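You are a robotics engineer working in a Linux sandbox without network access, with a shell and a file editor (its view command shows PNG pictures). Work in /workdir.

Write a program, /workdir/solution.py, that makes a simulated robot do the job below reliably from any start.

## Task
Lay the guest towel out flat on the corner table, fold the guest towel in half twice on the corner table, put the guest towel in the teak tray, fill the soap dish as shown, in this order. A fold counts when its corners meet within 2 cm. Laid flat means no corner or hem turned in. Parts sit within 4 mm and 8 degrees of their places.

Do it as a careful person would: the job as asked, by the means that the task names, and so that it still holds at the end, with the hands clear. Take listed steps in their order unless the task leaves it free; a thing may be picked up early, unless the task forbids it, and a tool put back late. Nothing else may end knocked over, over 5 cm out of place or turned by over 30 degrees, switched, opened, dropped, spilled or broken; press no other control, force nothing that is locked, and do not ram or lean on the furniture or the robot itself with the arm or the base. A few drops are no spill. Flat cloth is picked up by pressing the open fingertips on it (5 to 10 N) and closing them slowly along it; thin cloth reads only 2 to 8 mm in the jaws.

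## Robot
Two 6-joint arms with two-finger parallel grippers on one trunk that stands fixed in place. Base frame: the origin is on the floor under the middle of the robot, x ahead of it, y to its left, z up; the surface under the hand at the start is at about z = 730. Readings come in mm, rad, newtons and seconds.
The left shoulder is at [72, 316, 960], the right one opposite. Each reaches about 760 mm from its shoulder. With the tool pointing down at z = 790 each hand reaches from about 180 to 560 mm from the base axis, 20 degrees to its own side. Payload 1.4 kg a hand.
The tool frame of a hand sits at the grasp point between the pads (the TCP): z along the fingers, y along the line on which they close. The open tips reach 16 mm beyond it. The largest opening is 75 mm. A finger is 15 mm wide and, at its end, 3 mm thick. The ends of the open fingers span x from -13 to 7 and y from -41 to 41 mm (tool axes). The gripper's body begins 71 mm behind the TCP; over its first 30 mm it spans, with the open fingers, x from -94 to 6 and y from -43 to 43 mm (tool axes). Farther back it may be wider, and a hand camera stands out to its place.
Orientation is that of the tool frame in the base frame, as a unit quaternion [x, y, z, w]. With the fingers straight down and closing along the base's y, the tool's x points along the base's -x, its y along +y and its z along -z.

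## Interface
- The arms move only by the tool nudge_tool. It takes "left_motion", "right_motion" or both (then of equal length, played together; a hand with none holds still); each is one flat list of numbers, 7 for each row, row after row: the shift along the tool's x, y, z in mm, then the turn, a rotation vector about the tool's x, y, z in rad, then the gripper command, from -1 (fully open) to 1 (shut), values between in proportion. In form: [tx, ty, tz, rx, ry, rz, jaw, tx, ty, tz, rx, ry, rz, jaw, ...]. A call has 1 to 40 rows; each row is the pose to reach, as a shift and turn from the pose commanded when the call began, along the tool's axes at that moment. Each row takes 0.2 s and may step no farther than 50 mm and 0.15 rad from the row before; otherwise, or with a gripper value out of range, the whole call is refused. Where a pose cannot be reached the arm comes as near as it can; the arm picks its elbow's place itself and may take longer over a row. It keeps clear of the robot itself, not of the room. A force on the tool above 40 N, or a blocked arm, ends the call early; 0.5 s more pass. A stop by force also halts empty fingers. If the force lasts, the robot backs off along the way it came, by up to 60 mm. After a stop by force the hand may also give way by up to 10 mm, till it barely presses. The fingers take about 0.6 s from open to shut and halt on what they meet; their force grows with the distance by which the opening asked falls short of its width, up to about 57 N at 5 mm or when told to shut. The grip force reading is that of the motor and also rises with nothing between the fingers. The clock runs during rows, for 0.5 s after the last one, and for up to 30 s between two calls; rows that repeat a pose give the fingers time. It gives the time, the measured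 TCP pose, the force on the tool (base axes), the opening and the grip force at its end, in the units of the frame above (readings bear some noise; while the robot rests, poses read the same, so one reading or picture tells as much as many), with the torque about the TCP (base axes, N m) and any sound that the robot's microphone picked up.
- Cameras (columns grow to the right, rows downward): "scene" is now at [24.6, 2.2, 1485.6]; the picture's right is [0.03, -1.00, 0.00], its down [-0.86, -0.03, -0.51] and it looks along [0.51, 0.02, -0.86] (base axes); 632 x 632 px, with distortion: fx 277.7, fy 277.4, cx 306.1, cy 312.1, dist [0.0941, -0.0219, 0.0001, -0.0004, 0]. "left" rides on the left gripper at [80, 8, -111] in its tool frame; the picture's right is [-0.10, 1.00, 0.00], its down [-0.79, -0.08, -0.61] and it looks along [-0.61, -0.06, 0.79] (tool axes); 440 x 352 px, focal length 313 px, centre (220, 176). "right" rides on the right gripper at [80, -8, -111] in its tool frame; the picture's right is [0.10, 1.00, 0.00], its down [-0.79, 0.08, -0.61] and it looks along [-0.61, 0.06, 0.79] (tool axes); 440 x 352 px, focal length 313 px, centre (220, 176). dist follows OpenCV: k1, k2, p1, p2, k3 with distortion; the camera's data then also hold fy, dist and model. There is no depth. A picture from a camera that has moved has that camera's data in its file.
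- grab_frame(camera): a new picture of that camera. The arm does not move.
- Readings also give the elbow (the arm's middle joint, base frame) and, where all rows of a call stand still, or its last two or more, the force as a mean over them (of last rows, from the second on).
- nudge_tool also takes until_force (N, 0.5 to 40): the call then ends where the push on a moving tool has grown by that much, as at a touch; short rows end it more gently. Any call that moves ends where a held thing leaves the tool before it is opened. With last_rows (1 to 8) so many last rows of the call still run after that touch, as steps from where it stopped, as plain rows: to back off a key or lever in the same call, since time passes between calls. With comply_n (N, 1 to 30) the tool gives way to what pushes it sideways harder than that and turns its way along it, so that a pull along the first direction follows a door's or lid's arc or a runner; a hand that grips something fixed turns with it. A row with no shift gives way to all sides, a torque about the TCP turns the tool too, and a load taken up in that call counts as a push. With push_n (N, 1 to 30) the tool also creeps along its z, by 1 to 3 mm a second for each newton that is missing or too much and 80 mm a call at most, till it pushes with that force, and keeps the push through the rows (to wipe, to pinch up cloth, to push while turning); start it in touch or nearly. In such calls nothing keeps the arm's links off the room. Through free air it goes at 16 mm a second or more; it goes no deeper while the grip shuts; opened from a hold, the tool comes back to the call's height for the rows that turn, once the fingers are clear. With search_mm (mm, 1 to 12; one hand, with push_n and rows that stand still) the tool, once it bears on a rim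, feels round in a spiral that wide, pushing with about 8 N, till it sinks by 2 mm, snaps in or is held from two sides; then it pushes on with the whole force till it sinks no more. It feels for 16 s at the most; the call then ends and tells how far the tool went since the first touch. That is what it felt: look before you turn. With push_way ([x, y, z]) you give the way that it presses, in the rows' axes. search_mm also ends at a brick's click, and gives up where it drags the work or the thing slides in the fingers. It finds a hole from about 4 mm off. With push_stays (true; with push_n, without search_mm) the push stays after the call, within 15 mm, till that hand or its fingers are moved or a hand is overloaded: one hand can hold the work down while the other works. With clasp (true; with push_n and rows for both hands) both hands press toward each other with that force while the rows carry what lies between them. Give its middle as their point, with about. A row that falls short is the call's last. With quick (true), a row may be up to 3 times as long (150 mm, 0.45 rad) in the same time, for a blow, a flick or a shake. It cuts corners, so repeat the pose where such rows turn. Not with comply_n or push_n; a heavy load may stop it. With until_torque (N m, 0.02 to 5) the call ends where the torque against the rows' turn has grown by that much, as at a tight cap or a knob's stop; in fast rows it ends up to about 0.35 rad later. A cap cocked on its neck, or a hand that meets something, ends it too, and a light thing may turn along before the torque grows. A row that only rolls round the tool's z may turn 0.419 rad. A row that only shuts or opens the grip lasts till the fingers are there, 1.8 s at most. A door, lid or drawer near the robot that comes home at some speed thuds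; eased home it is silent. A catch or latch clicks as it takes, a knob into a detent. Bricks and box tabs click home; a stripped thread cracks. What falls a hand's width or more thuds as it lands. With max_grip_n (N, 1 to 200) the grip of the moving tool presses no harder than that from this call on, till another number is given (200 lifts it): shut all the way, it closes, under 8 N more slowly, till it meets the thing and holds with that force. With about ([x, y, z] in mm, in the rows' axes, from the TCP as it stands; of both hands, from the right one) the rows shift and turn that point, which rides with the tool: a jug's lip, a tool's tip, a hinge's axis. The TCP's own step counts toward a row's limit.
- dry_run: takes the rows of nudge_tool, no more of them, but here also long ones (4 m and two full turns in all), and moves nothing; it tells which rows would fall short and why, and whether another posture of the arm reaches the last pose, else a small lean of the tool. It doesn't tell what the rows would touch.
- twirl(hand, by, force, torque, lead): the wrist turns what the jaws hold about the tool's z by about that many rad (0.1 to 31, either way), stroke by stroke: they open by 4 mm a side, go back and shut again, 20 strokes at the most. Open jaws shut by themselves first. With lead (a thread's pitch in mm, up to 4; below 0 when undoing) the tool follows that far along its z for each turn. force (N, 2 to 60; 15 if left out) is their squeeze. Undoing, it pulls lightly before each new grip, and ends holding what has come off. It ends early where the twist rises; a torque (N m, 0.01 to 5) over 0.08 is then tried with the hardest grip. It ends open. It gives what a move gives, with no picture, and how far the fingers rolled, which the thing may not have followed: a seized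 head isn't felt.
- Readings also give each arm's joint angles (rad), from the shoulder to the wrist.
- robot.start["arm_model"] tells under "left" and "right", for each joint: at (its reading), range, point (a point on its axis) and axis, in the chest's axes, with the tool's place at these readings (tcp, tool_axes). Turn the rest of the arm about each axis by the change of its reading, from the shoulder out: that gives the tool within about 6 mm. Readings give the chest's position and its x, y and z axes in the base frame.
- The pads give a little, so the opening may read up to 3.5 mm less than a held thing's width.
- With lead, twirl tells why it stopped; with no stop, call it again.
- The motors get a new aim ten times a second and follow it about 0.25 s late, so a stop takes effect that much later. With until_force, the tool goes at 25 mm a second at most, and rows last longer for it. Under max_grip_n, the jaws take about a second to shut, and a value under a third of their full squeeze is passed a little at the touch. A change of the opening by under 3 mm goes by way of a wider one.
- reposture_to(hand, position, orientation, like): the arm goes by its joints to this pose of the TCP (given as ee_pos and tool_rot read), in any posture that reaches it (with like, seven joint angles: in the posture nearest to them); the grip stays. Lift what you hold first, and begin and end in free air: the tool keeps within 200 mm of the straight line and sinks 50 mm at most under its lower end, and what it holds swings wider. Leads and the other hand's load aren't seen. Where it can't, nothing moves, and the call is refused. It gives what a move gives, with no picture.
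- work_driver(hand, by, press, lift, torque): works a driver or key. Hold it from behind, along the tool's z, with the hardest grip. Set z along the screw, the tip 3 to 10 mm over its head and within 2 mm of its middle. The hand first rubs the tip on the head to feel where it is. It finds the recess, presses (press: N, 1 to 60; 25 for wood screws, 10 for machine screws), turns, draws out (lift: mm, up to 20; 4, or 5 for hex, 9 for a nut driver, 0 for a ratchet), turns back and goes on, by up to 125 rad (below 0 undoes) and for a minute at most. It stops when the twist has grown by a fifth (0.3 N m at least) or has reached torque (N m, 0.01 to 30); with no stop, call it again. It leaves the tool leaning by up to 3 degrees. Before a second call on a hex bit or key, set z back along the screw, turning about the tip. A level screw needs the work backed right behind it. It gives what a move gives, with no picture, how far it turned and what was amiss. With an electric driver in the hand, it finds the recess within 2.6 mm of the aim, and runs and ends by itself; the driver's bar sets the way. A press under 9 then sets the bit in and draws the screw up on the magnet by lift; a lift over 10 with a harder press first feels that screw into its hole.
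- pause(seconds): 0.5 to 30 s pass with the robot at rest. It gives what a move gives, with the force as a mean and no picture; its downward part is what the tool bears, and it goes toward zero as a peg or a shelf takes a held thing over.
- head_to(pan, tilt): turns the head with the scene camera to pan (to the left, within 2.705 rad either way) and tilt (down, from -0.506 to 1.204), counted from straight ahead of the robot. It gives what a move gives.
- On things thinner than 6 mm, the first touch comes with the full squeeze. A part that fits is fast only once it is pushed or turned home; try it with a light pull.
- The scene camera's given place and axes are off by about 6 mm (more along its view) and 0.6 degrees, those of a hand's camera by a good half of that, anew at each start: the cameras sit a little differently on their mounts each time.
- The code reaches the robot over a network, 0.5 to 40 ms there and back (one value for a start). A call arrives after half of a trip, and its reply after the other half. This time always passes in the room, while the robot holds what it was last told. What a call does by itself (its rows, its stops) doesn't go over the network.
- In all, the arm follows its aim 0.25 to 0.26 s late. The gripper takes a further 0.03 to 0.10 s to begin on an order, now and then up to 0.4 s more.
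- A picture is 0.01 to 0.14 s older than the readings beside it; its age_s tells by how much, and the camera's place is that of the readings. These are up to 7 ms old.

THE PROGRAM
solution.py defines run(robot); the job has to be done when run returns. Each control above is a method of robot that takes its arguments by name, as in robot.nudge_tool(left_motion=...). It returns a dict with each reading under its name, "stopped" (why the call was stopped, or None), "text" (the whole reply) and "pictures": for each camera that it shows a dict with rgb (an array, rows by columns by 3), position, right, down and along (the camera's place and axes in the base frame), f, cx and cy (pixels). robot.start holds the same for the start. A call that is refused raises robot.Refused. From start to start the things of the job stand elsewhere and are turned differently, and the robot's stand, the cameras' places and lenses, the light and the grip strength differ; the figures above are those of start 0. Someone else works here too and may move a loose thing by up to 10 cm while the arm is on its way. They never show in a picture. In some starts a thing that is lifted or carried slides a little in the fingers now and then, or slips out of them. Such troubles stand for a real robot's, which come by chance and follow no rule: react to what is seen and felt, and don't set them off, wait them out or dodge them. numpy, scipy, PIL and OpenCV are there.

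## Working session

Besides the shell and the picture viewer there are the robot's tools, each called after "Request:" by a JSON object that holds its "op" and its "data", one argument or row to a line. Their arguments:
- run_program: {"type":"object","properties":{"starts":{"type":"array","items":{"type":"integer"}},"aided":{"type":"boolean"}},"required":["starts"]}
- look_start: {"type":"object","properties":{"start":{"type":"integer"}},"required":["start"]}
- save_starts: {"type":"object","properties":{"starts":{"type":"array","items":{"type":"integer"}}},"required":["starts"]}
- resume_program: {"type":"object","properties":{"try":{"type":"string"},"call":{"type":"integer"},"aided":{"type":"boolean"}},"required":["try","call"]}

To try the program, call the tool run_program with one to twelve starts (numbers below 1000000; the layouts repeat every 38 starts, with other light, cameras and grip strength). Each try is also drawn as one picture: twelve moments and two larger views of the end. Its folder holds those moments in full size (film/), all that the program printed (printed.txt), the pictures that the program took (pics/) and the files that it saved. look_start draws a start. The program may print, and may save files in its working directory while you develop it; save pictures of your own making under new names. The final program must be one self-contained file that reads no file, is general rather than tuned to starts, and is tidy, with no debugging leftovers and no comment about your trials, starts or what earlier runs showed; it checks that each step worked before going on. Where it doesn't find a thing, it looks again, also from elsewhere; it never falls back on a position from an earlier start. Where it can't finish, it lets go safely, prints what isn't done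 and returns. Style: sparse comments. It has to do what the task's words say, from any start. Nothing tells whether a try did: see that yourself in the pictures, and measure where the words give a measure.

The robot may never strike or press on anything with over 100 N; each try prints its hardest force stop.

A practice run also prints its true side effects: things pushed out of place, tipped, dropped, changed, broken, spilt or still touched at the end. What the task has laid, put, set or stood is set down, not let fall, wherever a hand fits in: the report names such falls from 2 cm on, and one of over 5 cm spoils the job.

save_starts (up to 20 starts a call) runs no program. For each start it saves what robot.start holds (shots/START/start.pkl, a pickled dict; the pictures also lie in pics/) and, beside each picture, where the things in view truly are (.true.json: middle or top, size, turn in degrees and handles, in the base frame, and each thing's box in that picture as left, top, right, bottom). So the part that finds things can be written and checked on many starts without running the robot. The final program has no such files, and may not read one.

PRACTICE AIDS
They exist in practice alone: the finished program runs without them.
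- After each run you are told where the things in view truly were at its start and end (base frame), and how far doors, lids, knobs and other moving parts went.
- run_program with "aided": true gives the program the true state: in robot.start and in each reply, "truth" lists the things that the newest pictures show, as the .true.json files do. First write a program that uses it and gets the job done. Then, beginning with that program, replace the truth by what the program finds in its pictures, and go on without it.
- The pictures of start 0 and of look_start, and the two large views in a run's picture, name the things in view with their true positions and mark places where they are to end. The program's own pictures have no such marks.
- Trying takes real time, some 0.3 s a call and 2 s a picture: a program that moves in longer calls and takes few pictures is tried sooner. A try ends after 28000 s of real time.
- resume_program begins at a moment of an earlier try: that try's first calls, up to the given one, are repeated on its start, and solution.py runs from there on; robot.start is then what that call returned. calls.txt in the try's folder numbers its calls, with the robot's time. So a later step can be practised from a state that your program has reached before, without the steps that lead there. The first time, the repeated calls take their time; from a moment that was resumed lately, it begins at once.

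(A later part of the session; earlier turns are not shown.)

```bash
cd /workdir && python3 -c "
import pickle, json, numpy as np
s=pickle.load(open('shots/0/start.pkl','rb'))
for k,v in s.items():
    if k=='pictures':
        for c,p in v.items(): print(c,{a:(b if a!='rgb' else b.shape) for a,b in p.items()})
    else: print(k,':',v)
for i in range(38):
    try: t=json.load(open(f'shots/{i}/pics/000_scene.true.json'))
    except Exception as e: continue
    print(i)
    for th in t['things']:
        th.pop('box',None); th.pop('corners',None)
        print('   ',th)
"
```

```text
stopped : None
text : time_s: 0.0
left_ee_pos: [186.3, 533.3, 997.8]
left_tool_rot: [-0.001, 1.0, 0.006, -0.003]
left_ft_force: [0.2, 0.6, -0.6]
left_torque: [-0.02, 0.02, 0.03]
left_finger_gap: 75.1
left_finger_force: 0.0
left_joint angles: [-0.934, 0.059, 0.0, 1.695, 1.381, 1.583, -0.932]
left_elbow: [81.0, 327.9, 1224.0]
right_ee_pos: [271.5, -0.1, 975.6]
right_tool_rot: [-0.003, 1.0, -0.001, -0.003]
right_ft_force: [-0.9, -0.3, 0.3]
right_torque: [0.04, 0.02, -0.01]
right_finger_gap: 75.1
right_finger_force: 0.0
right_joint angles: [0.864, 0.49, 0.0, 1.232, 1.424, 1.569, 0.86]
right_elbow: [154.0, -190.2, 1193.0]
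chest position: [0.2, 0.1, 960.1]
chest axes: [[1.0, 0.0, 0.0], [0.0, 1.0, 0.0], [0.0, 0.0, 1.0]]
head pan, tilt: [0.031, 1.031]
time_s : 0.0
left_ee_pos : [186.3, 533.3, 997.8]
left_tool_rot : [-0.001, 1.0, 0.006, -0.003]
left_ft_force : [0.2, 0.6, -0.6]
left_torque : [-0.02, 0.02, 0.03]
left_finger_gap : 75.1
left_finger_force : 0.0
left_joint angles : [-0.934, 0.059, 0.0, 1.695, 1.381, 1.583, -0.932]
left_elbow : [81.0, 327.9, 1224.0]
right_ee_pos : [271.5, -0.1, 975.6]
right_tool_rot : [-0.003, 1.0, -0.001, -0.003]
right_ft_force : [-0.9, -0.3, 0.3]
right_torque : [0.04, 0.02, -0.01]
right_finger_gap : 75.1
right_finger_force : 0.0
right_joint angles : [0.864, 0.49, 0.0, 1.232, 1.424, 1.569, 0.86]
right_elbow : [154.0, -190.2, 1193.0]
chest position : [0.2, 0.1, 960.1]
chest axes : [[1.0, 0.0, 0.0], [0.0, 1.0, 0.0], [0.0, 0.0, 1.0]]
head pan, tilt : [0.031, 1.031]
scene {'position': array([  24.6,    2.2, 1485.6]), 'right': array([ 0.031 , -0.9995,  0.    ]), 'down': array([-0.8576, -0.0266, -0.5136]), 'along': array([ 0.5133,  0.0159, -0.858 ]), 'f': 277.7, 'cx': 306.1, 'cy': 312.1, 'fy': 277.4, 'dist': array([ 0.0941, -0.0219,  0.0001, -0.0004,  0.    ]), 'model': 'radial', 'age_s': 0.02, 'rgb': (632, 632, 3)}
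right {'position': array([ 191.6,   -8.6, 1086.6]), 'right': array([-1.017e-01,  9.948e-01, -8.000e-04]), 'down': array([0.7889, 0.0811, 0.6092]), 'along': array([ 0.606 ,  0.0613, -0.7931]), 'f': 313.0, 'cx': 220.0, 'cy': 176.0, 'age_s': 0.037, 'rgb': (352, 440, 3)}
left {'position': array([ 106.1,  540.3, 1108.7]), 'right': array([0.0961, 0.9953, 0.0123]), 'down': array([ 0.7897, -0.0838,  0.6078]), 'along': array([ 0.6059, -0.0486, -0.794 ]), 'f': 313.0, 'cx': 220.0, 'cy': 176.0, 'age_s': 0.05, 'rgb': (352, 440, 3)}
arm_model : {'left': {'at': [-0.93305, 0.05847, 0.0, 1.69559, 1.38125, 1.58232, -0.93131], 'range': [[-2.58309, 3.01942], [-1.53589, 2.05949], [0.0, 0.0], [0.03491, 3.05433], [-1.53589, 1.53589], [0.03491, 3.10669], [-2.05949, 2.05949]], 'point': [[60.0, 300.0, -40.9], [71.9, 316.1, 0.0], [71.9, 316.1, 0.0], [81.1, 328.5, 263.5], [231.0, 530.8, 277.9], [254.8, 562.9, 204.2], [231.1, 531.6, 168.6]], 'axis': [[0.0, 0.0, -1.0], [-0.8035, 0.5953, 0.0], [0.0, 0.0, 0.0], [-0.8035, 0.5953, 0.0], [-0.8035, 0.5953, 0.0], [0.5953, 0.8035, 0.0064], [0.0055, -0.012, 0.9999]], 'slides': [False, False, False, False, False, False, False], 'tcp': [186.4, 533.1, 37.9], 'tool_axes': [[-1.0, -0.0019, 0.0055], [-0.0018, 0.9999, 0.012], [-0.0055, 0.012, -0.9999]]}, 'right': {'at': [0.86481, 0.48991, 0.0, 1.2322, 1.42436, 1.56853, 0.85992], 'range': [[-2.58309, 3.01942], [-1.53589, 2.05949], [0.0, 0.0], [0.03491, 3.05433], [-1.53589, 1.53589], [0.03491, 3.10669], [-2.05949, 2.05949]], 'point': [[60.0, -300.0, -40.9], [73.0, -284.8, 0.0], [73.0, -284.8, 0.0], [153.5, -190.3, 233.0], [316.6, 0.9, 255.3], [342.0, 30.7, 181.1], [316.2, 0.6, 146.0]], 'axis': [[0.0, 0.0, 1.0], [-0.7609, 0.6488, 0.0], [0.0, 0.0, 0.0], [-0.7609, 0.6488, 0.0], [-0.7609, 0.6488, 0.0], [-0.6488, -0.7609,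 0.0049], [-0.0049, -0.0023, -1.0]], 'slides': [False, False, False, False, False, False, False], 'tcp': [271.5, 0.0, 15.3], 'tool_axes': [[-1.0, -0.0047, 0.0049], [-0.0047, 1.0, -0.0023], [-0.0049, -0.0023, -1.0]]}}
0
    {'name': 'guest towel', 'centre': [394.0, 159.0, 753.0], 'top_z': 818.0, 'own_corners': [[406.0, 263.0, 733.0], [361.0, 106.0, 733.0], [408.0, -13.0, 733.0], [460.0, 275.0, 733.0]], 'lies_open': 0.24}
    {'name': 'corner table', 'top': [545.0, 80.0, 730.0], 'size': [1130.0, 590.0], 'yaw': -90.0}
    {'name': 'vanity tray', 'top': [537.0, -284.0, 736.0], 'size': [208.0, 308.0], 'yaw': -89.0}
    {'name': 'soap drainer', 'centre': [390.0, 518.0, 741.0], 'size': [96.0, 56.0, 22.0], 'yaw': -89.0, 'tilt': 0, 'foot_top_z': [730.0, 752.0]}
    {'name': 'soap bar', 'centre': [401.0, 311.0, 740.0], 'size': [68.0, 40.0, 21.0], 'yaw': 179.0, 'tilt': 0, 'foot_top_z': [730.0, 751.0]}
    {'name': 'dish lid', 'centre': [571.0, 436.0, 756.0], 'size': [107.0, 67.0, 53.0], 'yaw': -97.0, 'tilt': 0, 'foot_top_z': [730.0, 783.0]}
    {'name': 'soap dish', 'centre': [482.0, 470.0, 738.0], 'size': [107.0, 67.0, 17.0], 'yaw': -90.0, 'tilt': 0, 'foot_top_z': [730.0, 747.0]}
1
    {'name': 'guest towel', 'centre': [484.0, 106.0, 753.0], 'top_z': 818.0, 'own_corners': [[482.0, 213.0, 733.0], [457.0, 49.0, 733.0], [518.0, -63.0, 733.0], [533.0, 232.0, 733.0]], 'lies_open': 0.24}
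    {'name': 'corner table', 'top': [545.0, -20.0, 730.0], 'size': [1130.0, 590.0], 'yaw': -90.0}
    {'name': 'vanity tray', 'top': [481.0, -325.0, 736.0], 'size': [208.0, 308.0], 'yaw': -79.0}
    {'name': 'soap drainer', 'centre': [369.0, 357.0, 741.0], 'size': [96.0, 56.0, 22.0], 'yaw': -72.0, 'tilt': 0, 'foot_top_z': [730.0, 752.0]}
    {'name': 'soap bar', 'centre': [361.0, 225.0, 740.0], 'size': [68.0, 40.0, 21.0], 'yaw': -111.0, 'tilt': 0, 'foot_top_z': [730.0, 751.0]}
    {'name': 'dish lid', 'centre': [578.0, 353.0, 756.0], 'size': [107.0, 67.0, 53.0], 'yaw': -105.0, 'tilt': 0, 'foot_top_z': [730.0, 783.0]}
    {'name': 'soap dish', 'centre': [482.0, 370.0, 738.0], 'size': [107.0, 67.0, 17.0], 'yaw': -90.0, 'tilt': 0, 'foot_top_z': [730.0, 747.0]}
    {'name': 'teak tray', 'centre': [481.0, -325.0, 744.0], 'size': [220.0, 320.0, 28.0], 'yaw': -79.0, 'tilt': 0, 'foot_top_z': [730.0, 758.0]}
2
    {'name': 'guest towel', 'centre': [342.0, -125.0, 753.0], 'top_z': 818.0, 'own_corners': [[376.0, -24.0, 733.0], [297.0, -169.0, 733.0], [317.0, -290.0, 733.0], [432.0, -25.0, 733.0]], 'lies_open': 0.24}
    {'name': 'corner table', 'top': [495.0, -170.0, 730.0], 'size': [1130.0, 590.0], 'yaw': -90.0}
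    {'name': 'vanity tray', 'top': [424.0, -401.0, 736.0], 'size': [208.0, 308.0], 'yaw': -89.0}
    {'name': 'soap drainer', 'centre': [317.0, 299.0, 741.0], 'size': [96.0, 56.0, 22.0], 'yaw': 66.0, 'tilt': 0, 'foot_top_z': [730.0, 752.0]}
    {'name': 'soap bar', 'centre': [333.0, 147.0, 740.0], 'size': [68.0, 40.0, 21.0], 'yaw': -42.0, 'tilt': 0, 'foot_top_z': [730.0, 751.0]}
    {'name': 'dish lid', 'centre': [533.0, 249.0, 756.0], 'size': [107.0, 67.0, 53.0], 'yaw': 95.0, 'tilt': 0, 'foot_top_z': [730.0, 783.0]}
    {'name': 'soap dish', 'centre': [432.0, 220.0, 738.0], 'size': [107.0, 67.0, 17.0], 'yaw': -90.0, 'tilt': 0, 'foot_top_z': [730.0, 747.0]}
    {'name': 'teak tray', 'centre': [424.0, -401.0, 744.0], 'size': [220.0, 320.0, 28.0], 'yaw': -89.0, 'tilt': 0, 'foot_top_z': [730.0, 758.0]}
3
    {'name': 'guest towel', 'centre': [408.0, 91.0, 753.0], 'top_z': 819.0, 'own_corners': [[475.0, 176.0, 733.0], [353.0, 62.0, 733.0], [324.0, -63.0, 733.0], [513.0, 169.0, 733.0]], 'lies_open': 0.24}
    {'name': 'corner table', 'top': [495.0, 80.0, 730.0], 'size': [1130.0, 590.0], 'yaw': -90.0}
    {'name': 'soap drainer', 'centre': [276.0, 323.0, 741.0], 'size': [96.0, 56.0, 22.0], 'yaw': 158.0, 'tilt': 0, 'foot_top_z': [730.0, 752.0]}
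    {'name': 'soap bar', 'centre': [364.0, 575.0, 740.0], 'size': [68.0, 40.0, 21.0], 'yaw': -6.0, 'tilt': 0, 'foot_top_z': [730.0, 751.0]}
    {'name': 'dish lid', 'centre': [530.0, 416.0, 756.0], 'size': [107.0, 67.0, 53.0], 'yaw': -70.0, 'tilt': 0, 'foot_top_z': [730.0, 783.0]}
    {'name': 'soap dish', 'centre': [432.0, 470.0, 738.0], 'size': [107.0, 67.0, 17.0], 'yaw': -90.0, 'tilt': 0, 'foot_top_z': [730.0, 747.0]}
    {'name': 'leaflet', 'centre': [692.0, 410.0, 863.0], 'size': [420.0, 193.0, 265.0], 'yaw': -90.0, 'tilt': 0, 'foot_top_z': [730.0, 995.0]}
4
    {'name': 'guest towel', 'centre': [429.0, -200.0, 753.0], 'top_z': 816.0, 'own_corners': [[499.0, -123.0, 733.0], [369.0, -224.0, 733.0], [341.0, -346.0, 733.0], [549.0, -148.0, 733.0]], 'lies_open': 0.24}
    {'name': 'corner table', 'top': [545.0, -220.0, 730.0], 'size': [1130.0, 590.0], 'yaw': -90.0}
    {'name': 'vanity tray', 'top': [538.0, -448.0, 736.0], 'size': [208.0, 308.0], 'yaw': -89.0}
    {'name': 'soap drainer', 'centre': [280.0, -1.0, 741.0], 'size': [96.0, 56.0, 22.0], 'yaw': -80.0, 'tilt': 0, 'foot_top_z': [730.0, 752.0]}
    {'name': 'soap bar', 'centre': [418.0, 25.0, 740.0], 'size': [68.0, 40.0, 21.0], 'yaw': -87.0, 'tilt': 0, 'foot_top_z': [730.0, 751.0]}
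    {'name': 'dish lid', 'centre': [572.0, 206.0, 756.0], 'size': [107.0, 67.0, 53.0], 'yaw': -84.0, 'tilt': 0, 'foot_top_z': [730.0, 783.0]}
    {'name': 'teak tray', 'centre': [538.0, -448.0, 744.0], 'size': [220.0, 320.0, 28.0], 'yaw': -89.0, 'tilt': 0, 'foot_top_z': [730.0, 758.0]}
    {'name': 'soap dish', 'centre': [482.0, 170.0, 738.0], 'size': [107.0, 67.0, 17.0], 'yaw': -90.0, 'tilt': 0, 'foot_top_z': [730.0, 747.0]}
5
    {'name': 'guest towel', 'centre': [507.0, -83.0, 753.0], 'top_z': 818.0, 'own_corners': [[563.0, 7.0, 733.0], [453.0, -118.0, 733.0], [443.0, -242.0, 733.0], [615.0, -4.0, 733.0]], 'lies_open': 0.24}
    {'name': 'vanity tray', 'top': [463.0, -462.0, 736.0], 'size': [208.0, 308.0], 'yaw': -88.0}
    {'name': 'soap drainer', 'centre': [325.0, 295.0, 741.0], 'size': [96.0, 56.0, 22.0], 'yaw': 110.0, 'tilt': 0, 'foot_top_z': [730.0, 752.0]}
    {'name': 'soap bar', 'centre': [410.0, 160.0, 740.0], 'size': [68.0, 40.0, 21.0], 'yaw': 48.0, 'tilt': 0, 'foot_top_z': [730.0, 751.0]}
    {'name': 'dish lid', 'centre': [572.0, 136.0, 756.0], 'size': [107.0, 67.0, 53.0], 'yaw': 92.0, 'tilt': 0, 'foot_top_z': [730.0, 783.0]}
    {'name': 'soap dish', 'centre': [482.0, 270.0, 738.0], 'size': [107.0, 67.0, 17.0], 'yaw': -90.0, 'tilt': 0, 'foot_top_z': [730.0, 747.0]}
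    {'name': 'teak tray', 'centre': [463.0, -462.0, 744.0], 'size': [220.0, 320.0, 28.0], 'yaw': -88.0, 'tilt': 0, 'foot_top_z': [730.0, 758.0]}
6
    {'name': 'guest towel', 'centre': [548.0, 75.0, 753.0], 'top_z': 817.0, 'own_corners': [[565.0, 180.0, 733.0], [511.0, 23.0, 733.0], [554.0, -93.0, 733.0], [622.0, 188.0, 733.0]], 'lies_open': 0.24}
    {'name': 'vanity tray', 'top': [548.0, -318.0, 736.0], 'size': [208.0, 308.0], 'yaw': -81.0}
    {'name': 'soap drainer', 'centre': [358.0, 315.0, 741.0], 'size': [96.0, 56.0, 22.0], 'yaw': 72.0, 'tilt': 0, 'foot_top_z': [730.0, 752.0]}
    {'name': 'soap bar', 'centre': [565.0, 299.0, 740.0], 'size': [68.0, 40.0, 21.0], 'yaw': -33.0, 'tilt': 0, 'foot_top_z': [730.0, 751.0]}
    {'name': 'dish lid', 'centre': [620.0, 420.0, 756.0], 'size': [107.0, 67.0, 53.0], 'yaw': -95.0, 'tilt': 0, 'foot_top_z': [730.0, 783.0]}
    {'name': 'soap dish', 'centre': [532.0, 420.0, 738.0], 'size': [107.0, 67.0, 17.0], 'yaw': -90.0, 'tilt': 0, 'foot_top_z': [730.0, 747.0]}
7
    {'name': 'guest towel', 'centre': [503.0, 21.0, 753.0], 'top_z': 819.0, 'own_corners': [[546.0, 120.0, 733.0], [455.0, -20.0, 733.0], [459.0, -143.0, 733.0], [591.0, 122.0, 733.0]], 'lies_open': 0.24}
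    {'name': 'corner table', 'top': [545.0, -70.0, 730.0], 'size': [1130.0, 590.0], 'yaw': -90.0}
    {'name': 'vanity tray', 'top': [481.0, -434.0, 736.0], 'size': [208.0, 308.0], 'yaw': -91.0}
    {'name': 'soap drainer', 'centre': [353.0, 409.0, 741.0], 'size': [96.0, 56.0, 22.0], 'yaw': 59.0, 'tilt': 0, 'foot_top_z': [730.0, 752.0]}
    {'name': 'soap bar', 'centre': [363.0, 204.0, 740.0], 'size': [68.0, 40.0, 21.0], 'yaw': 145.0, 'tilt': 0, 'foot_top_z': [730.0, 751.0]}
    {'name': 'dish lid', 'centre': [582.0, 391.0, 756.0], 'size': [107.0, 67.0, 53.0], 'yaw': 95.0, 'tilt': 0, 'foot_top_z': [730.0, 783.0]}
    {'name': 'soap dish', 'centre': [482.0, 320.0, 738.0], 'size': [107.0, 67.0, 17.0], 'yaw': -90.0, 'tilt': 0, 'foot_top_z': [730.0, 747.0]}
    {'name': 'teak tray', 'centre': [481.0, -434.0, 744.0], 'size': [220.0, 320.0, 28.0], 'yaw': -91.0, 'tilt': 0, 'foot_top_z': [730.0, 758.0]}
8
    {'name': 'guest towel', 'centre': [443.0, -82.0, 753.0], 'top_z': 817.0, 'own_corners': [[467.0, 21.0, 733.0], [402.0, -131.0, 733.0], [434.0, -253.0, 733.0], [521.0, 29.0, 733.0]], 'lies_open': 0.24}
    {'name': 'vanity tray', 'top': [532.0, -402.0, 736.0], 'size': [208.0, 308.0], 'yaw': -103.0}
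    {'name': 'soap drainer', 'centre': [394.0, 239.0, 741.0], 'size': [96.0, 56.0, 22.0], 'yaw': -80.0, 'tilt': 0, 'foot_top_z': [730.0, 752.0]}
    {'name': 'soap bar', 'centre': [297.0, 307.0, 740.0], 'size': [68.0, 40.0, 21.0], 'yaw': 40.0, 'tilt': 0, 'foot_top_z': [730.0, 751.0]}
    {'name': 'dish lid', 'centre': [578.0, 267.0, 756.0], 'size': [107.0, 67.0, 53.0], 'yaw': -87.0, 'tilt': 0, 'foot_top_z': [730.0, 783.0]}
    {'name': 'soap dish', 'centre': [482.0, 270.0, 738.0], 'size': [107.0, 67.0, 17.0], 'yaw': -90.0, 'tilt': 0, 'foot_top_z': [730.0, 747.0]}
    {'name': 'teak tray', 'centre': [532.0, -402.0, 744.0], 'size': [220.0, 320.0, 28.0], 'yaw': -103.0, 'tilt': 0, 'foot_top_z': [730.0, 758.0]}
9
    {'name': 'guest towel', 'centre': [451.0, 95.0, 754.0], 'top_z': 816.0, 'own_corners': [[446.0, 203.0, 733.0], [427.0, 37.0, 733.0], [494.0, -72.0, 733.0], [496.0, 221.0, 733.0]], 'lies_open': 0.23}
    {'name': 'vanity tray', 'top': [574.0, -323.0, 736.0], 'size': [208.0, 308.0], 'yaw': -90.0}
    {'name': 'soap drainer', 'centre': [368.0, 417.0, 741.0], 'size': [96.0, 56.0, 22.0], 'yaw': -3.0, 'tilt': 0, 'foot_top_z': [730.0, 752.0]}
    {'name': 'soap bar', 'centre': [323.0, 280.0, 740.0], 'size': [68.0, 40.0, 21.0], 'yaw': 47.0, 'tilt': 0, 'foot_top_z': [730.0, 751.0]}
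    {'name': 'dish lid', 'centre': [570.0, 356.0, 756.0], 'size': [107.0, 67.0, 53.0], 'yaw': -96.0, 'tilt': 0, 'foot_top_z': [730.0, 783.0]}
    {'name': 'soap dish', 'centre': [482.0, 370.0, 738.0], 'size': [107.0, 67.0, 17.0], 'yaw': -90.0, 'tilt': 0, 'foot_top_z': [730.0, 747.0]}
10
    {'name': 'guest towel', 'centre': [429.0, 26.0, 752.0], 'top_z': 818.0, 'own_corners': [[458.0, 129.0, 733.0], [386.0, -21.0, 733.0], [411.0, -149.0, 733.0], [513.0, 133.0, 733.0]], 'lies_open': 0.24}
    {'name': 'corner table', 'top': [495.0, -70.0, 730.0], 'size': [1130.0, 590.0], 'yaw': -90.0}
    {'name': 'vanity tray', 'top': [441.0, -382.0, 736.0], 'size': [208.0, 308.0], 'yaw': -101.0}
    {'name': 'soap drainer', 'centre': [322.0, 196.0, 741.0], 'size': [96.0, 56.0, 22.0], 'yaw': 147.0, 'tilt': 0, 'foot_top_z': [730.0, 752.0]}
    {'name': 'soap bar', 'centre': [271.0, 344.0, 740.0], 'size': [68.0, 40.0, 21.0], 'yaw': 172.0, 'tilt': 0, 'foot_top_z': [730.0, 751.0]}
    {'name': 'dish lid', 'centre': [524.0, 268.0, 756.0], 'size': [107.0, 67.0, 53.0], 'yaw': -99.0, 'tilt': 0, 'foot_top_z': [730.0, 783.0]}
    {'name': 'soap dish', 'centre': [432.0, 320.0, 738.0], 'size': [107.0, 67.0, 17.0], 'yaw': -90.0, 'tilt': 0, 'foot_top_z': [730.0, 747.0]}
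< truncated lines 137-234 >
...ay', 'centre': [549.0, -238.0, 744.0], 'size': [220.0, 320.0, 28.0], 'yaw': -74.0, 'tilt': 0, 'foot_top_z': [730.0, 758.0]}
    {'name': 'soap dish', 'centre': [532.0, 420.0, 738.0], 'size': [107.0, 67.0, 17.0], 'yaw': -90.0, 'tilt': 0, 'foot_top_z': [730.0, 747.0]}
23
    {'name': 'guest towel', 'centre': [424.0, 111.0, 753.0], 'top_z': 819.0, 'own_corners': [[471.0, 207.0, 733.0], [375.0, 71.0, 733.0], [380.0, -52.0, 733.0], [516.0, 204.0, 733.0]], 'lies_open': 0.24}
    {'name': 'corner table', 'top': [545.0, 80.0, 730.0], 'size': [1130.0, 590.0], 'yaw': -90.0}
    {'name': 'vanity tray', 'top': [539.0, -288.0, 736.0], 'size': [208.0, 308.0], 'yaw': -101.0}
    {'name': 'soap drainer', 'centre': [385.0, 325.0, 741.0], 'size': [96.0, 56.0, 22.0], 'yaw': -13.0, 'tilt': 0, 'foot_top_z': [730.0, 752.0]}
    {'name': 'soap bar', 'centre': [276.0, 402.0, 740.0], 'size': [68.0, 40.0, 21.0], 'yaw': 74.0, 'tilt': 0, 'foot_top_z': [730.0, 751.0]}
    {'name': 'dish lid', 'centre': [574.0, 371.0, 756.0], 'size': [107.0, 67.0, 53.0], 'yaw': -98.0, 'tilt': 0, 'foot_top_z': [730.0, 783.0]}
    {'name': 'soap dish', 'centre': [482.0, 470.0, 738.0], 'size': [107.0, 67.0, 17.0], 'yaw': -90.0, 'tilt': 0, 'foot_top_z': [730.0, 747.0]}
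24
    {'name': 'guest towel', 'centre': [460.0, 30.0, 753.0], 'top_z': 817.0, 'own_corners': [[512.0, 121.0, 733.0], [406.0, -8.0, 733.0], [410.0, -126.0, 733.0], [560.0, 113.0, 733.0]], 'lies_open': 0.24}
    {'name': 'corner table', 'top': [595.0, -20.0, 730.0], 'size': [1130.0, 590.0], 'yaw': -90.0}
    {'name': 'vanity tray', 'top': [522.0, -286.0, 736.0], 'size': [208.0, 308.0], 'yaw': -98.0}
    {'name': 'soap drainer', 'centre': [427.0, 374.0, 741.0], 'size': [96.0, 56.0, 22.0], 'yaw': -83.0, 'tilt': 0, 'foot_top_z': [730.0, 752.0]}
    {'name': 'soap bar', 'centre': [325.0, 306.0, 740.0], 'size': [68.0, 40.0, 21.0], 'yaw': 85.0, 'tilt': 0, 'foot_top_z': [730.0, 751.0]}
    {'name': 'dish lid', 'centre': [624.0, 316.0, 756.0], 'size': [107.0, 67.0, 53.0], 'yaw': -79.0, 'tilt': 0, 'foot_top_z': [730.0, 783.0]}
    {'name': 'teak tray', 'centre': [522.0, -286.0, 744.0], 'size': [220.0, 320.0, 28.0], 'yaw': -98.0, 'tilt': 0, 'foot_top_z': [730.0, 758.0]}
    {'name': 'soap dish', 'centre': [532.0, 370.0, 738.0], 'size': [107.0, 67.0, 17.0], 'yaw': -90.0, 'tilt': 0, 'foot_top_z': [730.0, 747.0]}
25
    {'name': 'guest towel', 'centre': [436.0, 102.0, 753.0], 'top_z': 819.0, 'own_corners': [[485.0, 196.0, 733.0], [386.0, 62.0, 733.0], [380.0, -64.0, 733.0], [536.0, 188.0, 733.0]], 'lies_open': 0.23}
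    {'name': 'corner table', 'top': [495.0, 30.0, 730.0], 'size': [1130.0, 590.0], 'yaw': -90.0}
    {'name': 'soap drainer', 'centre': [321.0, 520.0, 741.0], 'size': [96.0, 56.0, 22.0], 'yaw': 65.0, 'tilt': 0, 'foot_top_z': [730.0, 752.0]}
    {'name': 'soap bar', 'centre': [294.0, 379.0, 740.0], 'size': [68.0, 40.0, 21.0], 'yaw': 132.0, 'tilt': 0, 'foot_top_z': [730.0, 751.0]}
    {'name': 'dish lid', 'centre': [526.0, 464.0, 756.0], 'size': [107.0, 67.0, 53.0], 'yaw': -100.0, 'tilt': 0, 'foot_top_z': [730.0, 783.0]}
    {'name': 'soap dish', 'centre': [432.0, 420.0, 738.0], 'size': [107.0, 67.0, 17.0], 'yaw': -90.0, 'tilt': 0, 'foot_top_z': [730.0, 747.0]}
26
    {'name': 'guest towel', 'centre': [448.0, -8.0, 753.0], 'top_z': 818.0, 'own_corners': [[506.0, 82.0, 733.0], [394.0, -41.0, 733.0], [376.0, -168.0, 733.0], [554.0, 72.0, 733.0]], 'lies_open': 0.24}
    {'name': 'soap drainer', 'centre': [305.0, 369.0, 741.0], 'size': [96.0, 56.0, 22.0], 'yaw': 118.0, 'tilt': 0, 'foot_top_z': [730.0, 752.0]}
    {'name': 'soap bar', 'centre': [314.0, 250.0, 740.0], 'size': [68.0, 40.0, 21.0], 'yaw': 73.0, 'tilt': 0, 'foot_top_z': [730.0, 751.0]}
    {'name': 'dish lid', 'centre': [528.0, 359.0, 756.0], 'size': [107.0, 67.0, 53.0], 'yaw': -96.0, 'tilt': 0, 'foot_top_z': [730.0, 783.0]}
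    {'name': 'soap dish', 'centre': [432.0, 320.0, 738.0], 'size': [107.0, 67.0, 17.0], 'yaw': -90.0, 'tilt': 0, 'foot_top_z': [730.0, 747.0]}
27
    {'name': 'guest towel', 'centre': [422.0, -64.0, 752.0], 'top_z': 818.0, 'own_corners': [[419.0, 42.0, 733.0], [396.0, -122.0, 733.0], [452.0, -235.0, 733.0], [474.0, 56.0, 733.0]], 'lies_open': 0.24}
    {'name': 'vanity tray', 'top': [429.0, -407.0, 736.0], 'size': [208.0, 308.0], 'yaw': -98.0}
    {'name': 'soap drainer', 'centre': [389.0, 190.0, 741.0], 'size': [96.0, 56.0, 22.0], 'yaw': -83.0, 'tilt': 0, 'foot_top_z': [730.0, 752.0]}
    {'name': 'soap bar', 'centre': [338.0, 355.0, 740.0], 'size': [68.0, 40.0, 21.0], 'yaw': 118.0, 'tilt': 0, 'foot_top_z': [730.0, 751.0]}
    {'name': 'dish lid', 'centre': [532.0, 281.0, 756.0], 'size': [107.0, 67.0, 53.0], 'yaw': -84.0, 'tilt': 0, 'foot_top_z': [730.0, 783.0]}
    {'name': 'soap dish', 'centre': [432.0, 320.0, 738.0], 'size': [107.0, 67.0, 17.0], 'yaw': -90.0, 'tilt': 0, 'foot_top_z': [730.0, 747.0]}
    {'name': 'teak tray', 'centre': [429.0, -407.0, 744.0], 'size': [220.0, 320.0, 28.0], 'yaw': -98.0, 'tilt': 0, 'foot_top_z': [730.0, 758.0]}
28
    {'name': 'guest towel', 'centre': [487.0, -56.0, 752.0], 'top_z': 818.0, 'own_corners': [[501.0, 49.0, 733.0], [451.0, -109.0, 733.0], [491.0, -233.0, 733.0], [554.0, 59.0, 733.0]], 'lies_open': 0.24}
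    {'name': 'vanity tray', 'top': [534.0, -407.0, 736.0], 'size': [208.0, 308.0], 'yaw': -101.0}
    {'name': 'soap drainer', 'centre': [343.0, 185.0, 741.0], 'size': [96.0, 56.0, 22.0], 'yaw': -60.0, 'tilt': 0, 'foot_top_z': [730.0, 752.0]}
    {'name': 'soap bar', 'centre': [376.0, 379.0, 740.0], 'size': [68.0, 40.0, 21.0], 'yaw': 163.0, 'tilt': 0, 'foot_top_z': [730.0, 751.0]}
    {'name': 'dish lid', 'centre': [577.0, 204.0, 756.0], 'size': [107.0, 67.0, 53.0], 'yaw': -99.0, 'tilt': 0, 'foot_top_z': [730.0, 783.0]}
    {'name': 'soap dish', 'centre': [482.0, 270.0, 738.0], 'size': [107.0, 67.0, 17.0], 'yaw': -90.0, 'tilt': 0, 'foot_top_z': [730.0, 747.0]}
29
    {'name': 'guest towel', 'centre': [422.0, -115.0, 753.0], 'top_z': 813.0, 'own_corners': [[412.0, -10.0, 733.0], [396.0, -175.0, 733.0], [502.0, -276.0, 739.0], [465.0, 10.0, 733.0]], 'lies_open': 0.26}
    {'name': 'corner table', 'top': [545.0, -120.0, 730.0], 'size': [1130.0, 590.0], 'yaw': -90.0}
    {'name': 'vanity tray', 'top': [445.0, -349.0, 736.0], 'size': [208.0, 308.0], 'yaw': -88.0}
    {'name': 'soap drainer', 'centre': [365.0, 315.0, 741.0], 'size': [96.0, 56.0, 22.0], 'yaw': -158.0, 'tilt': 0, 'foot_top_z': [730.0, 752.0]}
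    {'name': 'soap bar', 'centre': [319.0, 125.0, 740.0], 'size': [68.0, 40.0, 21.0], 'yaw': -124.0, 'tilt': 0, 'foot_top_z': [730.0, 751.0]}
    {'name': 'dish lid', 'centre': [568.0, 215.0, 756.0], 'size': [107.0, 67.0, 53.0], 'yaw': -94.0, 'tilt': 0, 'foot_top_z': [730.0, 783.0]}
    {'name': 'teak tray', 'centre': [445.0, -349.0, 744.0], 'size': [220.0, 320.0, 28.0], 'yaw': -88.0, 'tilt': 0, 'foot_top_z': [730.0, 758.0]}
    {'name': 'soap dish', 'centre': [482.0, 270.0, 738.0], 'size': [107.0, 67.0, 17.0], 'yaw': -90.0, 'tilt': 0, 'foot_top_z': [730.0, 747.0]}
30
    {'name': 'guest towel', 'centre': [423.0, -30.0, 753.0], 'top_z': 818.0, 'own_corners': [[416.0, 75.0, 733.0], [399.0, -90.0, 733.0], [467.0, -187.0, 733.0], [461.0, 98.0, 733.0]], 'lies_open': 0.24}
    {'name': 'vanity tray', 'top': [535.0, -387.0, 736.0], 'size': [208.0, 308.0], 'yaw': -78.0}
    {'name': 'soap drainer', 'centre': [333.0, 427.0, 741.0], 'size': [96.0, 56.0, 22.0], 'yaw': 28.0, 'tilt': 0, 'foot_top_z': [730.0, 752.0]}
    {'name': 'soap bar', 'centre': [382.0, 180.0, 740.0], 'size': [68.0, 40.0, 21.0], 'yaw': 15.0, 'tilt': 0, 'foot_top_z': [730.0, 751.0]}
    {'name': 'dish lid', 'centre': [580.0, 275.0, 756.0], 'size': [107.0, 67.0, 53.0], 'yaw': -103.0, 'tilt': 0, 'foot_top_z': [730.0, 783.0]}
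    {'name': 'soap dish', 'centre': [482.0, 320.0, 738.0], 'size': [107.0, 67.0, 17.0], 'yaw': -90.0, 'tilt': 0, 'foot_top_z': [730.0, 747.0]}
31
    {'name': 'guest towel', 'centre': [433.0, -314.0, 753.0], 'top_z': 818.0, 'own_corners': [[442.0, -208.0, 733.0], [400.0, -369.0, 733.0], [447.0, -489.0, 733.0], [500.0, -206.0, 733.0]], 'lies_open': 0.24}
    {'name': 'corner table', 'top': [495.0, -370.0, 730.0], 'size': [1130.0, 590.0], 'yaw': -90.0}
    {'name': 'soap drainer', 'centre': [327.0, 115.0, 741.0], 'size': [96.0, 56.0, 22.0], 'yaw': -116.0, 'tilt': 0, 'foot_top_z': [730.0, 752.0]}
    {'name': 'soap bar', 'centre': [286.0, -11.0, 740.0], 'size': [68.0, 40.0, 21.0], 'yaw': -118.0, 'tilt': 0, 'foot_top_z': [730.0, 751.0]}
    {'name': 'dish lid', 'centre': [526.0, -84.0, 756.0], 'size': [107.0, 67.0, 53.0], 'yaw': -98.0, 'tilt': 0, 'foot_top_z': [730.0, 783.0]}
    {'name': 'soap dish', 'centre': [432.0, 20.0, 738.0], 'size': [107.0, 67.0, 17.0], 'yaw': -90.0, 'tilt': 0, 'foot_top_z': [730.0, 747.0]}
    {'name': 'teak tray', 'centre': [508.0, -659.0, 744.0], 'size': [220.0, 320.0, 28.0], 'yaw': -110.0, 'tilt': 0, 'foot_top_z': [730.0, 758.0]}
32
    {'name': 'guest towel', 'centre': [363.0, -103.0, 753.0], 'top_z': 818.0, 'own_corners': [[366.0, 4.0, 733.0], [332.0, -160.0, 733.0], [388.0, -269.0, 733.0], [415.0, 22.0, 733.0]], 'lies_open': 0.24}
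    {'name': 'corner table', 'top': [495.0, -170.0, 730.0], 'size': [1130.0, 590.0], 'yaw': -90.0}
    {'name': 'vanity tray', 'top': [419.0, -439.0, 736.0], 'size': [208.0, 308.0], 'yaw': -91.0}
    {'name': 'soap drainer', 'centre': [312.0, 137.0, 741.0], 'size': [96.0, 56.0, 22.0], 'yaw': -64.0, 'tilt': 0, 'foot_top_z': [730.0, 752.0]}
    {'name': 'soap bar', 'centre': [328.0, 262.0, 740.0], 'size': [68.0, 40.0, 21.0], 'yaw': -176.0, 'tilt': 0, 'foot_top_z': [730.0, 751.0]}
    {'name': 'dish lid', 'centre': [544.0, 207.0, 756.0], 'size': [107.0, 67.0, 53.0], 'yaw': -92.0, 'tilt': 0, 'foot_top_z': [730.0, 783.0]}
    {'name': 'soap dish', 'centre': [432.0, 220.0, 738.0], 'size': [107.0, 67.0, 17.0], 'yaw': -90.0, 'tilt': 0, 'foot_top_z': [730.0, 747.0]}
    {'name': 'teak tray', 'centre': [419.0, -439.0, 744.0], 'size': [220.0, 320.0, 28.0], 'yaw': -91.0, 'tilt': 0, 'foot_top_z': [730.0, 758.0]}
33
    {'name': 'guest towel', 'centre': [430.0, -55.0, 753.0], 'top_z': 816.0, 'own_corners': [[436.0, 49.0, 733.0], [398.0, -111.0, 733.0], [451.0, -224.0, 733.0], [490.0, 64.0, 733.0]], 'lies_open': 0.25}
    {'name': 'vanity tray', 'top': [466.0, -383.0, 736.0], 'size': [208.0, 308.0], 'yaw': -89.0}
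    {'name': 'soap drainer', 'centre': [380.0, 316.0, 741.0], 'size': [96.0, 56.0, 22.0], 'yaw': -121.0, 'tilt': 0, 'foot_top_z': [730.0, 752.0]}
    {'name': 'soap bar', 'centre': [317.0, 165.0, 740.0], 'size': [68.0, 40.0, 21.0], 'yaw': -20.0, 'tilt': 0, 'foot_top_z': [730.0, 751.0]}
    {'name': 'dish lid', 'centre': [585.0, 303.0, 756.0], 'size': [107.0, 67.0, 53.0], 'yaw': -83.0, 'tilt': 0, 'foot_top_z': [730.0, 783.0]}
    {'name': 'soap dish', 'centre': [482.0, 270.0, 738.0], 'size': [107.0, 67.0, 17.0], 'yaw': -90.0, 'tilt': 0, 'foot_top_z': [730.0, 747.0]}
    {'name': 'teak tray', 'centre': [466.0, -383.0, 744.0], 'size': [220.0, 320.0, 28.0], 'yaw': -89.0, 'tilt': 0, 'foot_top_z': [730.0, 758.0]}
34
    {'name': 'guest towel', 'centre': [436.0, -17.0, 753.0], 'top_z': 818.0, 'own_corners': [[451.0, 87.0, 733.0], [400.0, -69.0, 733.0], [441.0, -190.0, 733.0], [502.0, 99.0, 733.0]], 'lies_open': 0.24}
    {'name': 'corner table', 'top': [495.0, -70.0, 730.0], 'size': [1130.0, 590.0], 'yaw': -90.0}
    {'name': 'vanity tray', 'top': [392.0, -337.0, 736.0], 'size': [208.0, 308.0], 'yaw': -100.0}
    {'name': 'soap drainer', 'centre': [304.0, 397.0, 741.0], 'size': [96.0, 56.0, 22.0], 'yaw': -28.0, 'tilt': 0, 'foot_top_z': [730.0, 752.0]}
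    {'name': 'soap bar', 'centre': [379.0, 198.0, 740.0], 'size': [68.0, 40.0, 21.0], 'yaw': -130.0, 'tilt': 0, 'foot_top_z': [730.0, 751.0]}
    {'name': 'dish lid', 'centre': [531.0, 355.0, 756.0], 'size': [107.0, 67.0, 53.0], 'yaw': -98.0, 'tilt': 0, 'foot_top_z': [730.0, 783.0]}
    {'name': 'teak tray', 'centre': [392.0, -337.0, 744.0], 'size': [220.0, 320.0, 28.0], 'yaw': -100.0, 'tilt': 0, 'foot_top_z': [730.0, 758.0]}
    {'name': 'soap dish', 'centre': [432.0, 320.0, 738.0], 'size': [107.0, 67.0, 17.0], 'yaw': -90.0, 'tilt': 0, 'foot_top_z': [730.0, 747.0]}
35
    {'name': 'guest towel', 'centre': [443.0, -201.0, 753.0], 'top_z': 820.0, 'own_corners': [[443.0, -94.0, 733.0], [415.0, -258.0, 733.0], [472.0, -370.0, 733.0], [494.0, -77.0, 733.0]], 'lies_open': 0.23}
    {'name': 'vanity tray', 'top': [476.0, -547.0, 736.0], 'size': [208.0, 308.0], 'yaw': -95.0}
    {'name': 'soap drainer', 'centre': [346.0, 197.0, 741.0], 'size': [96.0, 56.0, 22.0], 'yaw': -78.0, 'tilt': 0, 'foot_top_z': [730.0, 752.0]}
    {'name': 'soap bar', 'centre': [299.0, 83.0, 740.0], 'size': [68.0, 40.0, 21.0], 'yaw': 99.0, 'tilt': 0, 'foot_top_z': [730.0, 751.0]}
    {'name': 'dish lid', 'centre': [580.0, 170.0, 756.0], 'size': [107.0, 67.0, 53.0], 'yaw': -90.0, 'tilt': 0, 'foot_top_z': [730.0, 783.0]}
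    {'name': 'soap dish', 'centre': [482.0, 170.0, 738.0], 'size': [107.0, 67.0, 17.0], 'yaw': -90.0, 'tilt': 0, 'foot_top_z': [730.0, 747.0]}
36
    {'name': 'guest towel', 'centre': [427.0, -51.0, 753.0], 'top_z': 817.0, 'own_corners': [[422.0, 56.0, 733.0], [402.0, -108.0, 733.0], [467.0, -220.0, 733.0], [476.0, 74.0, 733.0]], 'lies_open': 0.24}
    {'name': 'vanity tray', 'top': [459.0, -412.0, 736.0], 'size': [208.0, 308.0], 'yaw': -67.0}
    {'name': 'soap drainer', 'centre': [308.0, 305.0, 741.0], 'size': [96.0, 56.0, 22.0], 'yaw': 109.0, 'tilt': 0, 'foot_top_z': [730.0, 752.0]}
    {'name': 'soap bar', 'centre': [331.0, 182.0, 740.0], 'size': [68.0, 40.0, 21.0], 'yaw': 88.0, 'tilt': 0, 'foot_top_z': [730.0, 751.0]}
    {'name': 'dish lid', 'centre': [538.0, 333.0, 756.0], 'size': [107.0, 67.0, 53.0], 'yaw': -84.0, 'tilt': 0, 'foot_top_z': [730.0, 783.0]}
    {'name': 'soap dish', 'centre': [432.0, 320.0, 738.0], 'size': [107.0, 67.0, 17.0], 'yaw': -90.0, 'tilt': 0, 'foot_top_z': [730.0, 747.0]}
    {'name': 'teak tray', 'centre': [459.0, -412.0, 744.0], 'size': [220.0, 320.0, 28.0], 'yaw': -67.0, 'tilt': 0, 'foot_top_z': [730.0, 758.0]}
37
    {'name': 'guest towel', 'centre': [500.0, 22.0, 753.0], 'top_z': 819.0, 'own_corners': [[548.0, 117.0, 733.0], [450.0, -18.0, 733.0], [469.0, -149.0, 733.0], [591.0, 116.0, 733.0]], 'lies_open': 0.24}
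    {'name': 'soap drainer', 'centre': [403.0, 471.0, 741.0], 'size': [96.0, 56.0, 22.0], 'yaw': 146.0, 'tilt': 0, 'foot_top_z': [730.0, 752.0]}
    {'name': 'soap bar', 'centre': [421.0, 339.0, 740.0], 'size': [68.0, 40.0, 21.0], 'yaw': -78.0, 'tilt': 0, 'foot_top_z': [730.0, 751.0]}
    {'name': 'dish lid', 'centre': [619.0, 411.0, 756.0], 'size': [107.0, 67.0, 53.0], 'yaw': -90.0, 'tilt': 0, 'foot_top_z': [730.0, 783.0]}
    {'name': 'soap dish', 'centre': [532.0, 370.0, 738.0], 'size': [107.0, 67.0, 17.0], 'yaw': -90.0, 'tilt': 0, 'foot_top_z': [730.0, 747.0]}
```

```bash
cd /workdir && mkdir -p dev v && cat > dev/mont.py <<'E'
import cv2, numpy as np, sys
def mont(ims, cols):
    h=max(i.shape[0] for i in ims); w=max(i.shape[1] for i in ims)
    rows=(len(ims)+cols-1)//cols
    out=np.zeros((rows*h,cols*w,3),np.uint8)
    for k,i in enumerate(ims):
        if i.ndim==2: i=np.dstack([i]*3)
        out[k//cols*h:k//cols*h+i.shape[0],k%cols*w:k%cols*w+i.shape[1]]=i
    return out
E
cd dev && python3 -c "
from mont import *
ims=[]
for i in range(38):
    im=cv2.imread(f'../shots/{i}/pics/000_scene.png')[130:430,30:560].copy()
    cv2.putText(im,str(i),(5,20),0,0.7,(0,0,255),2)
    ims.append(im)
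cv2.imwrite('../v/m0.png',mont(ims[:12],3))
cv2.imwrite('../v/m1.png',cv2.resize(mont(ims[12:],5),None,fx=0.7,fy=0.7,interpolation=cv2.INTER_AREA))
im=cv2.imread('../shots/0/pics/000_scene.png')[150:380,80:340]
cv2.imwrite('../v/z.png',cv2.resize(im,None,fx=4,fy=4,interpolation=cv2.INTER_CUBIC))
"
```

```text
(no output)
```

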